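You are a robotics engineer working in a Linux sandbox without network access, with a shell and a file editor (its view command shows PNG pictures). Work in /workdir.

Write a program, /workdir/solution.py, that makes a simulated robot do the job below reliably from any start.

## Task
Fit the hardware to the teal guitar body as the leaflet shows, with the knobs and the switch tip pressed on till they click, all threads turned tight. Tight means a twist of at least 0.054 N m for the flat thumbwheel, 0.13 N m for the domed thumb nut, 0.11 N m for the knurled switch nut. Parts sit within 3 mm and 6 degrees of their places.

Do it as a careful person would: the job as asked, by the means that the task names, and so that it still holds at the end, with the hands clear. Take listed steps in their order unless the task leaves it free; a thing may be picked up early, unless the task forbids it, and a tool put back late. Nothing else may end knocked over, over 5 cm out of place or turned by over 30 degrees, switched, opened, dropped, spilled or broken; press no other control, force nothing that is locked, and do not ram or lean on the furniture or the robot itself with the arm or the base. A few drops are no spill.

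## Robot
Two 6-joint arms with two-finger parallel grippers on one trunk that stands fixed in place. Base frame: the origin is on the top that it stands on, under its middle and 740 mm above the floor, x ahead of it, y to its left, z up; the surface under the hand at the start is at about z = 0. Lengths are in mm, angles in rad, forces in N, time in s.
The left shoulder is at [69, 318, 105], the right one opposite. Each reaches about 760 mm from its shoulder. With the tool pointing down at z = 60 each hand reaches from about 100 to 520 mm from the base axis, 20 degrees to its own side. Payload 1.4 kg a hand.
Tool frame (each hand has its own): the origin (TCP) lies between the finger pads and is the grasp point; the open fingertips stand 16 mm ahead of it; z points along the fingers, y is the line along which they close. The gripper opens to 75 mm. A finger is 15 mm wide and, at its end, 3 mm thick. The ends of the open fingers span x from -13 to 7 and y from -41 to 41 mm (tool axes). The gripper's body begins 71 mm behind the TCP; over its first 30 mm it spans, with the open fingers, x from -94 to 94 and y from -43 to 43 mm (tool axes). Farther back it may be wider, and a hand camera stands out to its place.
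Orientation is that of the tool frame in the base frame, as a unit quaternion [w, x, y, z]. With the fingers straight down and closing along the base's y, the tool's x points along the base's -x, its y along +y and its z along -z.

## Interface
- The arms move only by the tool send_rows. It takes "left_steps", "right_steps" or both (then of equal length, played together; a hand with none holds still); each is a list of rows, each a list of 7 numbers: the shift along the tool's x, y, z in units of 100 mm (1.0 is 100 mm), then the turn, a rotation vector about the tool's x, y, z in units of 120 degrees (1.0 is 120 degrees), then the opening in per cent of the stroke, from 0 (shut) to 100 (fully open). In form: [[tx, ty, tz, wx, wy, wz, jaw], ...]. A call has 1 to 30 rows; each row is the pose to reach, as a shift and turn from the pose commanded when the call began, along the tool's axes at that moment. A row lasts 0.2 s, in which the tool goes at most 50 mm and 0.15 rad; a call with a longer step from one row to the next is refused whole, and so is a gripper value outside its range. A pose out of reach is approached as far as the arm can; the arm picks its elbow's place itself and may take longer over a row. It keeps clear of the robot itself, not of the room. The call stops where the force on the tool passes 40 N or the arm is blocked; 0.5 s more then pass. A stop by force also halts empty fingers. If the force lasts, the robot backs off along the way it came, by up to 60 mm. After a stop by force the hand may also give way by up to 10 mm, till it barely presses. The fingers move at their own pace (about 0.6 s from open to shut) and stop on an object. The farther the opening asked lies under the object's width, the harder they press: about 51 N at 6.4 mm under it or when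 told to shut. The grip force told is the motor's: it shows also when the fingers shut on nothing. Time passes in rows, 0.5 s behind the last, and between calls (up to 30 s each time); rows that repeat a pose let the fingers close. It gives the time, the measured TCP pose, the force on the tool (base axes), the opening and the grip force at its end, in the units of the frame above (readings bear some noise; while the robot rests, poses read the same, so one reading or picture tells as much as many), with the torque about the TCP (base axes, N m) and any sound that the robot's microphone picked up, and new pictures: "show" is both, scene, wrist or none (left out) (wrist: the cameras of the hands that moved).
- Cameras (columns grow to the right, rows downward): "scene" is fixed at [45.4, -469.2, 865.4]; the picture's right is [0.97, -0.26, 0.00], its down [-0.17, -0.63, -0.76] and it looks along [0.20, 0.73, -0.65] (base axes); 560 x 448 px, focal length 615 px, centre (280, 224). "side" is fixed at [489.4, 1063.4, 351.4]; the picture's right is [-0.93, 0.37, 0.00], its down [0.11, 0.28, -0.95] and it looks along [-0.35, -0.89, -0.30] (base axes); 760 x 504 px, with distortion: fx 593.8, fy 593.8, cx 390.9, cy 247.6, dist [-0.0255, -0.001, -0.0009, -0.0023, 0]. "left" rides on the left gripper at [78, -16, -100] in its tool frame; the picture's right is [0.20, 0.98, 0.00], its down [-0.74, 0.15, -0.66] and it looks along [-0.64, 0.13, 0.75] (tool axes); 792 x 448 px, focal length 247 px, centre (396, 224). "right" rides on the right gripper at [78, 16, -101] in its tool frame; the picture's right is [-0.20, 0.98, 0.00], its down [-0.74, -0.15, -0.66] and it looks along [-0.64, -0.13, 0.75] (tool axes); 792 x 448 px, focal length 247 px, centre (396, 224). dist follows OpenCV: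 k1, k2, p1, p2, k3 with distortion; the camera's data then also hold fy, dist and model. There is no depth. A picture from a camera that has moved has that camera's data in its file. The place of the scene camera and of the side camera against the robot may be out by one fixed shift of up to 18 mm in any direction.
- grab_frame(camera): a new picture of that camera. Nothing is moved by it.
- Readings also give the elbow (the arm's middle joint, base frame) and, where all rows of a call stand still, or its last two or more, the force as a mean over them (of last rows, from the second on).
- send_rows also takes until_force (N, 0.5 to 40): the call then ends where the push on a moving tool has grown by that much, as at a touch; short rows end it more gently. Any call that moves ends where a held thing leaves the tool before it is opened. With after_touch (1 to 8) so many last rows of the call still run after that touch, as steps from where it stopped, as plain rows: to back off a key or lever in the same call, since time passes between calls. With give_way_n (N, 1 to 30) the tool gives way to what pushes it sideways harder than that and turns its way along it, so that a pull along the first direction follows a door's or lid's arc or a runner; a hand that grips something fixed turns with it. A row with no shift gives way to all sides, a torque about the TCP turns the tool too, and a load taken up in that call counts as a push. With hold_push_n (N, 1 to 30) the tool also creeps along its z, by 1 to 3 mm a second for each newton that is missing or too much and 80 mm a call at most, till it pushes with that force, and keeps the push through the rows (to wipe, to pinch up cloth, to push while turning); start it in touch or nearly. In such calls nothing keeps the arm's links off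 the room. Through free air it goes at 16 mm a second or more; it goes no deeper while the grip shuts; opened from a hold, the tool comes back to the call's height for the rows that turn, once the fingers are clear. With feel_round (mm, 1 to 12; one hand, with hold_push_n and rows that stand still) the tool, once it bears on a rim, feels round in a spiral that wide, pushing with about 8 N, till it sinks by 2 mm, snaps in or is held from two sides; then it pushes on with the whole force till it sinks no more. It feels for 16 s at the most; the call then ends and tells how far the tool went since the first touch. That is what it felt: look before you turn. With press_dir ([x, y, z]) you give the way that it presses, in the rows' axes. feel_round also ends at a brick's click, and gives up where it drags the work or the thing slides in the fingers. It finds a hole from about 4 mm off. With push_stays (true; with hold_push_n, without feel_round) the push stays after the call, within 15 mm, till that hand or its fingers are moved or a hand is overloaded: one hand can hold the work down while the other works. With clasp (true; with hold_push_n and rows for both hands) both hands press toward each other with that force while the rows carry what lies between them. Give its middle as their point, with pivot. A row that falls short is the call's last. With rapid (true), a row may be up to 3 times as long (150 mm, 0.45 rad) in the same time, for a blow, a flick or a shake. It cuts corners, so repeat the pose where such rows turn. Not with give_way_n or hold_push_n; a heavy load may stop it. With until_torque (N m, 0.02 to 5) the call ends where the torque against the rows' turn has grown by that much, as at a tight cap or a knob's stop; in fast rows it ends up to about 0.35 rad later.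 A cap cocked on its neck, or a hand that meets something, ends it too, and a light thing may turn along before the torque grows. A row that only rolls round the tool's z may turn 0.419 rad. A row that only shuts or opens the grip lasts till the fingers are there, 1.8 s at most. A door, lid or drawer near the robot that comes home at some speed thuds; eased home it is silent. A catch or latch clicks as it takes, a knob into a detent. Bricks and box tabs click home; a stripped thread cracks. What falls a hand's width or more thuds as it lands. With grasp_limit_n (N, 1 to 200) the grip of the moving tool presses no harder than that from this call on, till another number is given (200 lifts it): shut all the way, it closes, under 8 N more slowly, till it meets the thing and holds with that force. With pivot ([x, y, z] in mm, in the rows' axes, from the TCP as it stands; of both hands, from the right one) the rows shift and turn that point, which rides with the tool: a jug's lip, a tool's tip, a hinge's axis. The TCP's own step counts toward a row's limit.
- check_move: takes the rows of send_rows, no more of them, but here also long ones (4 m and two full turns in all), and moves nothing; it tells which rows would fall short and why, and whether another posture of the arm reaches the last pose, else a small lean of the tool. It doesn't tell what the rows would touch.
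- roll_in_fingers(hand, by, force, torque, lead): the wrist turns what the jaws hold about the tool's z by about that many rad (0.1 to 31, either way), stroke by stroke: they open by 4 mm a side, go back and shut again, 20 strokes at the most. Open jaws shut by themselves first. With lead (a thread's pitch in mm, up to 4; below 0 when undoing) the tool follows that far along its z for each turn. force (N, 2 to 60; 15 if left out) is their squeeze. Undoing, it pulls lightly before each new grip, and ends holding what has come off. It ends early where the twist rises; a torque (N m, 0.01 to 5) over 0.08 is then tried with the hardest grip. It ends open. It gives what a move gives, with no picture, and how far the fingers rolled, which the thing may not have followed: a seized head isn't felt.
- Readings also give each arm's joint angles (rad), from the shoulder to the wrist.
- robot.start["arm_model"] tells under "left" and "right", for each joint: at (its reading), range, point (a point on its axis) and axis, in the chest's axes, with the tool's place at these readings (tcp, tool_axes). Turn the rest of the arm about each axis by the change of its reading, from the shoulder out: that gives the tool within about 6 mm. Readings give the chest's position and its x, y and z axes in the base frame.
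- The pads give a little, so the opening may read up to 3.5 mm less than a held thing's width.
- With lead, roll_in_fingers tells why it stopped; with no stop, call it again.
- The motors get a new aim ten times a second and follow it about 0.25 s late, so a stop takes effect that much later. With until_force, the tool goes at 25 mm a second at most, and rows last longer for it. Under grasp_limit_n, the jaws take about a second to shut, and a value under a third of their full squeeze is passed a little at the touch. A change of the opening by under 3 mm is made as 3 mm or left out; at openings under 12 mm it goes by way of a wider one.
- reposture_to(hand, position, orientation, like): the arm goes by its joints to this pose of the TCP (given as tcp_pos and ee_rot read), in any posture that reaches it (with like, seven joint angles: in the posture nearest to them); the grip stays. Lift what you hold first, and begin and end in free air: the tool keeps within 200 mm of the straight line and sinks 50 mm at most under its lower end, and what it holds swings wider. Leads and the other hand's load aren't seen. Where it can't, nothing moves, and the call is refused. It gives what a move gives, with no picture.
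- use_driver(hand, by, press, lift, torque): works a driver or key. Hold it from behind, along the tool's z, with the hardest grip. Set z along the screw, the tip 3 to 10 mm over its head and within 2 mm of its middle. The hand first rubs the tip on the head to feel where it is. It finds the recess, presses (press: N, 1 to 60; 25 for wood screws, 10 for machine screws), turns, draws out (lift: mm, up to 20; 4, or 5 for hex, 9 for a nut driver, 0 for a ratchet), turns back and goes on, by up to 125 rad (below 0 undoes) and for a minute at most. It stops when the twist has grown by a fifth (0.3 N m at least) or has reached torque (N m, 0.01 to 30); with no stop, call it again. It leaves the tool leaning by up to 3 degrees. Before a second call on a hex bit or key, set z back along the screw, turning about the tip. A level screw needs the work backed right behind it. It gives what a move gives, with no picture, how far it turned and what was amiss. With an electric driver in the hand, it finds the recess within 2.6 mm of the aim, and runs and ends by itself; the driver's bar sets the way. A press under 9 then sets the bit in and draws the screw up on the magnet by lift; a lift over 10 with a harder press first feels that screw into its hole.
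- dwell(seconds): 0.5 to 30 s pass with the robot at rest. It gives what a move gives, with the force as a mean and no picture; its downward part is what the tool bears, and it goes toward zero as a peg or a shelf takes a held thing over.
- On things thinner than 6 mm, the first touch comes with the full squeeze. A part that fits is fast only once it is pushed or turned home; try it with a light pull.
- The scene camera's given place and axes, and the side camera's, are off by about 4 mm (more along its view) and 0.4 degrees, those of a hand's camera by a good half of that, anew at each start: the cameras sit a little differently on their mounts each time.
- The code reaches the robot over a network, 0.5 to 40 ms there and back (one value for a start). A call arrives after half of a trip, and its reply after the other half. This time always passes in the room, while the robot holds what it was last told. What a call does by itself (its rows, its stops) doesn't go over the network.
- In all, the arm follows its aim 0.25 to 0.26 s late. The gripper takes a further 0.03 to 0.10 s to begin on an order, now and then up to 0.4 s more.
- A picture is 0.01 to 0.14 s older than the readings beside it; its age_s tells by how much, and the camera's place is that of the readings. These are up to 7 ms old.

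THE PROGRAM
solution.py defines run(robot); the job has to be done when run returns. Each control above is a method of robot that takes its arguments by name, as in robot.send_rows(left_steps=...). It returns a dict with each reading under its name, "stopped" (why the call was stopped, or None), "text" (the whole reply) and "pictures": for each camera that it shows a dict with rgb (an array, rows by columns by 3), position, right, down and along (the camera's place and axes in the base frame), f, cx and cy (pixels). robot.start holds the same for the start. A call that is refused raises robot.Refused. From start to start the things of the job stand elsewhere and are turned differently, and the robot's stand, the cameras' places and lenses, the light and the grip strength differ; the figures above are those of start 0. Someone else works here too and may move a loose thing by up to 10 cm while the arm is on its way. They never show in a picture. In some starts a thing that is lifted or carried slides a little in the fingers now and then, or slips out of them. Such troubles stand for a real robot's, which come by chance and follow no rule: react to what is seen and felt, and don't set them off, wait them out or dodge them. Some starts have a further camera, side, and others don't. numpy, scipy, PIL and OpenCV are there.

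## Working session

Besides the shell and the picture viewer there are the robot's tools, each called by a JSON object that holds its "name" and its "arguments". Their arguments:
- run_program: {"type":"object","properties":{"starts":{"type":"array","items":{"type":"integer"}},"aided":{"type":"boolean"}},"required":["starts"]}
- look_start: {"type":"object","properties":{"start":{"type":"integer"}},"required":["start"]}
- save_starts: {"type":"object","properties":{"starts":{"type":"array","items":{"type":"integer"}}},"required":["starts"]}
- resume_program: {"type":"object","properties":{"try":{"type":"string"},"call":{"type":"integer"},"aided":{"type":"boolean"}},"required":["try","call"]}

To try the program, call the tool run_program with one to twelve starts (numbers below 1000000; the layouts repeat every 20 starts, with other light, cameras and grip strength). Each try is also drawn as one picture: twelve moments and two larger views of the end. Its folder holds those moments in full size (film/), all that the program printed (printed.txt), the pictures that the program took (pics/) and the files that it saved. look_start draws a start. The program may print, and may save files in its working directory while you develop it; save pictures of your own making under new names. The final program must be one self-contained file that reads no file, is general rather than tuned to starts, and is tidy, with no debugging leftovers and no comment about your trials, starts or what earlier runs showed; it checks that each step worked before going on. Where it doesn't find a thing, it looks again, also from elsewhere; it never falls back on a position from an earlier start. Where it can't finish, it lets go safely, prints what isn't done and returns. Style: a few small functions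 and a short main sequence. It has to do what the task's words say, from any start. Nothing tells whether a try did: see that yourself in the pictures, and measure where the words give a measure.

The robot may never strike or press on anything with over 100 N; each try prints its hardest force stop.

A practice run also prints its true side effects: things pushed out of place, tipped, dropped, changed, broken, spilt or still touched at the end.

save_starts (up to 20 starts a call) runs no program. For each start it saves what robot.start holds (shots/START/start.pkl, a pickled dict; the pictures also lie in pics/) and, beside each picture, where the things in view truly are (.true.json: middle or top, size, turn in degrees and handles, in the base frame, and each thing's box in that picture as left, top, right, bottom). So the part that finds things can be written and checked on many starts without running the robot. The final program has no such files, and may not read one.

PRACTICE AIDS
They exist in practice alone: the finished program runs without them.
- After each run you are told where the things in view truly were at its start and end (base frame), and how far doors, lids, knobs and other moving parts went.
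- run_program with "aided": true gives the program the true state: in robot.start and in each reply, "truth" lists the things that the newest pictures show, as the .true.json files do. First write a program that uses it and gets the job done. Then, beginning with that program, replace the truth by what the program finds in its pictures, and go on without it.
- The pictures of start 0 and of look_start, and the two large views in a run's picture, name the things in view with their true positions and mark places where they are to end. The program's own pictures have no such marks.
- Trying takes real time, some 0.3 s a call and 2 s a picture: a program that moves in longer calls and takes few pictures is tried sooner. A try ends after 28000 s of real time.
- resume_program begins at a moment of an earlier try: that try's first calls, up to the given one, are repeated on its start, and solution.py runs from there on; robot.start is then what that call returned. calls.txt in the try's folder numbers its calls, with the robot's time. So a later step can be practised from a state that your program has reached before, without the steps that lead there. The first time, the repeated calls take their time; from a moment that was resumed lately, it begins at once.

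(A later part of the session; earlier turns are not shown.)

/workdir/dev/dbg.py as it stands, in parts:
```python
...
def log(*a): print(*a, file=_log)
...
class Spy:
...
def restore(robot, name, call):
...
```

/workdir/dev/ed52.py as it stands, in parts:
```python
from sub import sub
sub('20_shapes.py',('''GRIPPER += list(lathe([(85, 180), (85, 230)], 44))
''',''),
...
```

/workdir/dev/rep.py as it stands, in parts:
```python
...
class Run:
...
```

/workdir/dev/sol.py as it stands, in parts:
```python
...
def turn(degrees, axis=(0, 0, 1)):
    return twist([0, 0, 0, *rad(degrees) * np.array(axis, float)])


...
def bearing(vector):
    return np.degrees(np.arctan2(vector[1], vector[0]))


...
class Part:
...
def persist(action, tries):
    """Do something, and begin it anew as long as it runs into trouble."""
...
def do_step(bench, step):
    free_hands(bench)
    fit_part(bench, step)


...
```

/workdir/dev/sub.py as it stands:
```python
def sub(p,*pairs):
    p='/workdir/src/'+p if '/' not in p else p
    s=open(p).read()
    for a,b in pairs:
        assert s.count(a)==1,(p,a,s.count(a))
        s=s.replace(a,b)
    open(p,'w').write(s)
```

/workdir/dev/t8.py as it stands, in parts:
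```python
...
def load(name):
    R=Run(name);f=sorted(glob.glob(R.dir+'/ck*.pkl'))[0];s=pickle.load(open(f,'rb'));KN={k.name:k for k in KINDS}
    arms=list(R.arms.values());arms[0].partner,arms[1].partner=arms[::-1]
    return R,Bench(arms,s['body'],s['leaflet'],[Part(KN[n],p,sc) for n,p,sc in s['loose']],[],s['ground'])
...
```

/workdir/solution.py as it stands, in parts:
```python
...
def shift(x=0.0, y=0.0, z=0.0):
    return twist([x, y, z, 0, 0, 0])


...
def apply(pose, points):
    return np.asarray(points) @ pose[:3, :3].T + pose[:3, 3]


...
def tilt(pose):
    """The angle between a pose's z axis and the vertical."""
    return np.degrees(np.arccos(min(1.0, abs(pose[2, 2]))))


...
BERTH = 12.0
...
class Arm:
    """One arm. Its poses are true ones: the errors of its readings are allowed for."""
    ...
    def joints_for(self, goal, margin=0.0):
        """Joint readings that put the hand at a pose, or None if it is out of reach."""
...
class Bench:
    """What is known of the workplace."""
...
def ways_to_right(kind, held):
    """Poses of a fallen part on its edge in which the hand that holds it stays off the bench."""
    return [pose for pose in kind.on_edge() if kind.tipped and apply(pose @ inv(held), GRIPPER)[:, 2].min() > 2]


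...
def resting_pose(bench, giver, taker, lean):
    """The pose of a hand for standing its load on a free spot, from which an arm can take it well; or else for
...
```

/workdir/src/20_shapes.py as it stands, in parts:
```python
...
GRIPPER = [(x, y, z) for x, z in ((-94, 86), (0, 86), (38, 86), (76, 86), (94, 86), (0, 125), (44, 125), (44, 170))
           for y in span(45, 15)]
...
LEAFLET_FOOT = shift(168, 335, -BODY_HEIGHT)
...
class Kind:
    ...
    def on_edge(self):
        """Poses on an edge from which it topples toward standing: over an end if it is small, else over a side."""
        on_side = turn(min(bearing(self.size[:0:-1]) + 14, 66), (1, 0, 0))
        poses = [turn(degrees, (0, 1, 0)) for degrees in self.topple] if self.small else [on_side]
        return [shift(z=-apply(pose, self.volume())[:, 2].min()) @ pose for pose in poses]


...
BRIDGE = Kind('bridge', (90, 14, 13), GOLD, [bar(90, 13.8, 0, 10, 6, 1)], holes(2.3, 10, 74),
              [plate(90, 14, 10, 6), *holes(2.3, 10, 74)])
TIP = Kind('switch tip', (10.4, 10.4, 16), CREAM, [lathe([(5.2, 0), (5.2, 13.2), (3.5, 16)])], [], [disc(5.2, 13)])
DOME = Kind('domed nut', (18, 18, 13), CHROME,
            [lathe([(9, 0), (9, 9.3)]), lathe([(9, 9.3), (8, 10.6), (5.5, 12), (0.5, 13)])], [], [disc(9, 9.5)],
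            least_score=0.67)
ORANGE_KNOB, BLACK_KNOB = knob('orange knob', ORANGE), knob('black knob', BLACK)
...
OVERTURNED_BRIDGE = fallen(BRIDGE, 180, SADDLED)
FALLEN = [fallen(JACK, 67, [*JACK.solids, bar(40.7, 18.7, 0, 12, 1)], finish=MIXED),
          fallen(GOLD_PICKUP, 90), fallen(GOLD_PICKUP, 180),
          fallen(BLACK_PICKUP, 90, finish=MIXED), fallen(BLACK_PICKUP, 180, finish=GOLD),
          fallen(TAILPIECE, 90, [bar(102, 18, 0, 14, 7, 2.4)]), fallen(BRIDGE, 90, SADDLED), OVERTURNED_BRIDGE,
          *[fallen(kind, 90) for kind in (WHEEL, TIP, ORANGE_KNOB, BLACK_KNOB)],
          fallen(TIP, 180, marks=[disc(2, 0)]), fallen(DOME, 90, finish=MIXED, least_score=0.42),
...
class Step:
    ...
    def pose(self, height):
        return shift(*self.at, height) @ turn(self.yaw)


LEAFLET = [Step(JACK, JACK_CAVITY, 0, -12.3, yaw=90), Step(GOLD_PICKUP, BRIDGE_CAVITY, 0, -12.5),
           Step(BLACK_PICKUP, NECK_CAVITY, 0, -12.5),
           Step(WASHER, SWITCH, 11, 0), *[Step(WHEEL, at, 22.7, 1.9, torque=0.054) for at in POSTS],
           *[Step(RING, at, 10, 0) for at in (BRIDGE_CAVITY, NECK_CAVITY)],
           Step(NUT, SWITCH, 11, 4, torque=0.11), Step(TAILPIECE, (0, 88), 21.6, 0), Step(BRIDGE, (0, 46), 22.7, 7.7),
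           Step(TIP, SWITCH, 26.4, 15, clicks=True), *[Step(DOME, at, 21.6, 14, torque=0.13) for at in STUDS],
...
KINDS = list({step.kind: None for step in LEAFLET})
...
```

```bash
cd /workdir/dev; cat > /tmp/ed72.py <<'E'
from sub import sub
sub('20_shapes.py',("""        on_side = turn(min(bearing(self.size[:0:-1]) + 14, 66), (1, 0, 0))
        poses = [turn(degrees, (0, 1, 0)) for degrees in self.topple] if self.small else [on_side]
""","""        sideways = (66, -66) if self.tipped == 180 else (min(bearing(self.size[:0:-1]) + 14, 66),)
        axis = (0, 1, 0) if self.small else (1, 0, 0)
        poses = [turn(degrees, axis) for degrees in (self.topple if self.small else sideways)]
"""))
E
PYTHONPATH=.:$PYTHONPATH python3 /tmp/ed72.py; grep -n "heading\|tipped == 180" ../src/*.py; cat > e_503.py <<'E'
def tell(what, bench):
    log('STATE', what, [(t['centre'], t['tilt']) for t in _truth[0] or [] if 'bridge' in t['name']], [(p.kind.tipped, p.place.round(), round(float(p.score), 2)) for p in bench.loose if p.kind.name == 'bridge'])
_look_round = look_round
def look_round(bench, *a):
    _look_round(bench, *a); tell('round', bench)
def run(robot):
    robot = Spy(robot)
    bench, k = restore(robot, '070_start503', 73)
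    try:
        bench.loose = [p for p in bench.loose if p.kind in (TIP, DOME, ORANGE_KNOB, BLACK_KNOB)]
        bench.fitted = {s: Part(s.kind, s.pose(s.seat)) for s in LEAFLET[:10]}
        bench.arms[0].load = Part(BRIDGE, np.eye(4)); bench.arms[0].opening = 0
        persist(lambda: do_step(bench, LEAFLET[10]), 5)
        tell('end', bench)
    except Exception: log(traceback.format_exc()); print('CRASH')
E
python3 build.py dbg.py e_503.py
```

```text
../src/10_geometry.py:85:    heading = rad(bearing(way))
../src/10_geometry.py:86:    return shift(*hand[:3, 3]) @ turn(degrees, (np.sin(heading), -np.cos(heading), 0)) @ shift(*-hand[:3, 3]) @ hand
../src/20_shapes.py:114:        sideways = (66, -66) if self.tipped == 180 else (min(bearing(self.size[:0:-1]) + 14, 66),)
../src/70_fetch.py:92:def look_round(bench, arm, kind, heading=(0, 0, 0)):
../src/70_fetch.py:94:    If it lies on its side, a likely heading tells one end from the other."""
../src/70_fetch.py:104:    found.sort(key=lambda part: 0.1 * (part.kind.tipped == 90 and part.pose[:3, 0] @ heading < 0) - part.merit)
../src/70_fetch.py:315:        look_round(bench, giver, kind, pose[:3, 0] * (1 if kind.tipped == 180 else -1))
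```

```bash
cd /workdir/dev; cat > /tmp/ed73.py <<'E'
from sub import sub
sub('70_fetch.py',("""(1 if kind.tipped == 180 else -1))""","""(1 if kind.tipped == 180 and pose[2, 1] > -0.5 else -1))"""))
E
PYTHONPATH=.:$PYTHONPATH python3 /tmp/ed73.py; python3 build.py dbg.py e_503.py
```

```text
(no output)
```

{"name": "resume_program", "arguments": {"try": "069_start503", "call": 765, "aided": true}}

```text
start 503: the program ran to its end; ended at 1993 s after 7715 calls; force stops 0; side effects: none; picture: runs/071_start503/film.png
truly, at the start (base frame, mm): open black pickup middle [142.0, 220.0, 13.0], turned -34.0 degrees; cream pickup ring middle [322.0, 298.0, 4.0], turned -11.0 degrees; covered gold pickup middle [234.0, 330.0, 13.0], turned 13.0 degrees; cream pickup ring middle [439.0, 328.0, 4.0], turned 15.0 degrees; saddle bridge middle [433.0, 458.0, 7.0], turned -9.0 degrees; tailpiece middle [511.0, 465.0, 7.0], turned -11.0 degrees; jack plate middle [367.0, 492.0, 9.0], turned -95.0 degrees; cream switch washer middle [322.0, 395.0, 2.0], turned -92.0 degrees; flat thumbwheel middle [266.0, 466.0, 3.0], turned -73.0 degrees; domed thumb nut middle [160.0, 531.0, 7.0], turned -57.0 degrees; flat thumbwheel middle [122.0, 448.0, 3.0], turned -66.0 degrees; domed thumb nut middle [141.0, 359.0, 7.0], turned -73.0 degrees; black knob middle [386.0, 549.0, 8.0], turned -85.0 degrees; black knob middle [322.0, 507.0, 8.0], turned -89.0 degrees; orange knob middle [153.0, 307.0, 8.0], turned -80.0 degrees; orange knob middle [167.0, 416.0, 8.0], turned -72.0 degrees
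truly, at the end (base frame, mm): open black pickup middle [345.0, -10.0, 42.0], turned -90.0 degrees; cream pickup ring middle [344.0, 64.0, 47.0], turned -90.0 degrees; covered gold pickup middle [345.0, 65.0, 42.0], turned 90.0 degrees; cream pickup ring middle [345.0, -10.0, 47.0], turned -90.0 degrees; saddle bridge middle [329.0, 418.0, 7.0], turned 85.0 degrees; tailpiece middle [344.0, 154.0, 50.0], turned 90.0 degrees; jack plate middle [267.0, 33.0, 40.0], turned 89.0 degrees; cream switch washer middle [418.0, -24.0, 45.0], turned -39.0 degrees; flat thumbwheel middle [382.0, 111.0, 48.0], turned -13.0 degrees; domed thumb nut middle [160.0, 531.0, 7.0], turned -57.0 degrees; flat thumbwheel middle [308.0, 111.0, 48.0], turned -16.0 degrees; domed thumb nut middle [141.0, 359.0, 7.0], turned -73.0 degrees; black knob middle [386.0, 549.0, 8.0], turned -85.0 degrees; black knob middle [322.0, 507.0, 8.0], turned -89.0 degrees; orange knob middle [153.0, 307.0, 8.0], turned -80.0 degrees; orange knob middle [167.0, 416.0, 8.0], turned -72.0 degrees
CRASH
```

```bash
cd /workdir; for d in runs/071_*; do echo == $d; cat $d/log.txt | grep -v "^  #\|\[view\|body\|off \[\|cpu\|landed" | cut -c1-190; done
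```

```text
== runs/071_start503
    dropped [(0, 415.0, 451.0, 0.0, 0.77), (90, 414.0, 451.0, 0.0, 0.91), (90, 416.0, 451.0, 0.0, 0.87), (90, 415.0, 449.0, 0.0, 0.84), (90, 415.0, 450.0, 0.0, 0.83), (0, 415.0, 452.0, 0.0, 
STATE round [([397.0, 466.0, 6.0], 155)] [(0, array([415., 451.]), 0.77)]
    arm left 0
    spot [415.56 449.63   0.56   0.02  -0.04  70.8 ] score 0.61 moved [ 0.9  -1.61] 0.21439331115547589
    part [416.15 449.91   1.79   0.    -0.    70.26] like 0.59
    held [ 0.89  0.   -0.03] [ 0.32  0.4  -0.03  0.    0.08  0.24] like 0.45 sup 0.48
    saddles 0.3990724
    set down [329.29 380.18   1.01   0.18  -0.21  -0.32]
TROUBLE the bridge is upside down
    arm left 0
    spot [328.78 378.98   0.96  -0.05   0.04  -0.46] score 0.94 moved [-0.5 -1.2] -0.13546793784992417
    part [328.36 378.86   1.12  -0.     0.    -0.83] like 0.92
    set down [329.11 379.51   1.05   0.34  -0.67  -0.68]
    spot [328.67 380.44   1.24  -0.06   0.03  -0.6 ] score 0.94 moved [-0.43  0.93] 0.07987397055728707
    part [328.77 380.24   1.39  -0.     0.    -0.9 ] like 0.92
    set down [329.94 382.67   0.97   0.53  -0.65  -0.79]
    spot [328.63 383.59   1.81  -0.08   0.01  -1.13] score 0.95 moved [-1.31  0.92] -0.336160536150345
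    part [329.08 382.98   0.89  -0.     0.    -1.44] like 0.92
    set down [331.09 383.99   1.25   0.8   -0.76  -1.36]
    spot [329.94 384.01   1.52  -0.09   0.03  -1.85] score 0.94 moved [-1.15  0.02] -0.48530286976929915
    part [330.42 384.02   1.31  -0.     0.    -1.69] like 0.92
    set down [331.31 385.45   3.27   0.49  -0.56  -2.05]
TROUBLE the bridge is not ready to be taken
    arm left 0
    spot [331.28 386.07   0.29   0.05   0.02  -2.32] score 0.97 moved [-0.03  0.62] -0.2606192784026433
    part [330.69 386.17   1.19   0.     0.    -1.69] like 0.94
    set down [334.51 388.89   1.81   0.68  -0.99  -2.28]
    spot [332.99 388.63   0.13   0.05   0.04  -2.45] score 0.97 moved [-1.53 -0.26] -0.15864860967418792
    part [332.77 388.75   1.31   0.     0.    -1.84] like 0.95
    set down [333.62 391.1    1.89   0.71  -0.93  -2.34]
    spot [332.87 390.24   0.46   0.03   0.03  -2.69] score 0.97 moved [-0.75 -0.86] -0.3469883837385055
    part [333.39 390.5    1.31   0.     0.    -1.94] like 0.95
    set down [335.27 392.46   1.11   0.88  -0.88  -2.85]
    spot [335.4  392.11   0.34   0.04   0.05  -3.09] score 0.97 moved [ 0.13 -0.35] -0.22903989610939846
    part [335.59 392.09   1.78   0.     0.    -2.5 ] like 0.94
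    set down [335.21 392.76   1.57   0.8   -0.58  -3.37]
TROUBLE the bridge is not ready to be taken
    arm left 0
    spot [333.79 392.61   1.01   0.02   0.02  -3.77] score 0.96 moved [-1.41 -0.15] -0.3984008497641298
    part [334.79 392.59   1.49   0.    -0.    -3.09] like 0.95
    set down [332.7  393.81   1.26   0.26  -0.77  -3.49]
    spot [332.52 393.43   0.64   0.04   0.03  -3.86] score 0.97 moved [-0.18 -0.37] -0.36712236469809056
    part [332.97 393.79   1.43   0.     0.    -3.05] like 0.95
    set down [335.56 396.15   1.38   0.59  -1.1   -4.4 ]
    spot [334.64 394.89   0.93   0.03  -0.04 175.02] score 0.96 moved [-0.91 -1.26] -0.5654317064414727
    part [334.88 395.69   1.63   0.    -0.    -4.03] like 0.95
    set down [337.12 394.85   1.28   0.45  -0.98  -5.38]
    spot [336.07 394.59   0.61   0.07  -0.07 174.28] score 0.96 moved [-1.04 -0.27] -0.3399215313907007
    part [336.37 394.75   1.34   0.    -0.    -4.95] like 0.95
    set down [339.11 395.8    1.6    0.61  -0.78  -5.78]
TROUBLE the bridge is not ready to be taken
    arm left 0
    spot [338.43 395.26   0.7    0.03   0.03  -6.25] score 0.96 moved [-0.69 -0.54] -0.4689634137044436
    part [338.56 395.91   1.35   0.     0.    -5.29] like 0.94
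    set down [339.53 397.03   1.31   0.7   -0.85  -6.69]
    spot [339.15 397.22   0.48   0.03   0.05  -6.84] score 0.96 moved [-0.38  0.18] -0.1367527561466062
    part [338.97 397.52   1.14   0.     0.    -6.1 ] like 0.95
    set down [340.51 399.75   1.4    0.64  -0.37  -7.15]
    spot [339.34 399.27   0.59   0.03   0.03  -7.6 ] score 0.95 moved [-1.17 -0.47] -0.4469592967222411
    part [339.87 399.18   1.31   0.     0.    -6.75] like 0.95
    set down [344.17 401.37   6.33   1.02  -1.57  -7.78]
    spot [343.79 401.28   0.16   0.07   0.04  -7.61] score 0.98 moved [-0.39 -0.09] 0.1863455127247562
    part [343.23 401.84   1.44   0.     0.    -7.29] like 0.95
    set down [347.04 404.26   1.65   0.62  -0.93  -7.78]
TROUBLE the bridge is not ready to be taken
Traceback (most recent call last):
  File "solution.py", line 1782, in run
    persist(lambda: do_step(bench, LEAFLET[10]), 5)
    ~~~~~~~^^^^^^^^^^^^^^^^^^^^^^^^^^^^^^^^^^^^^^^^
  File "solution.py", line 1674, in persist
    raise Lost(reason)
<run_path>.Lost: the bridge is not ready to be taken
```

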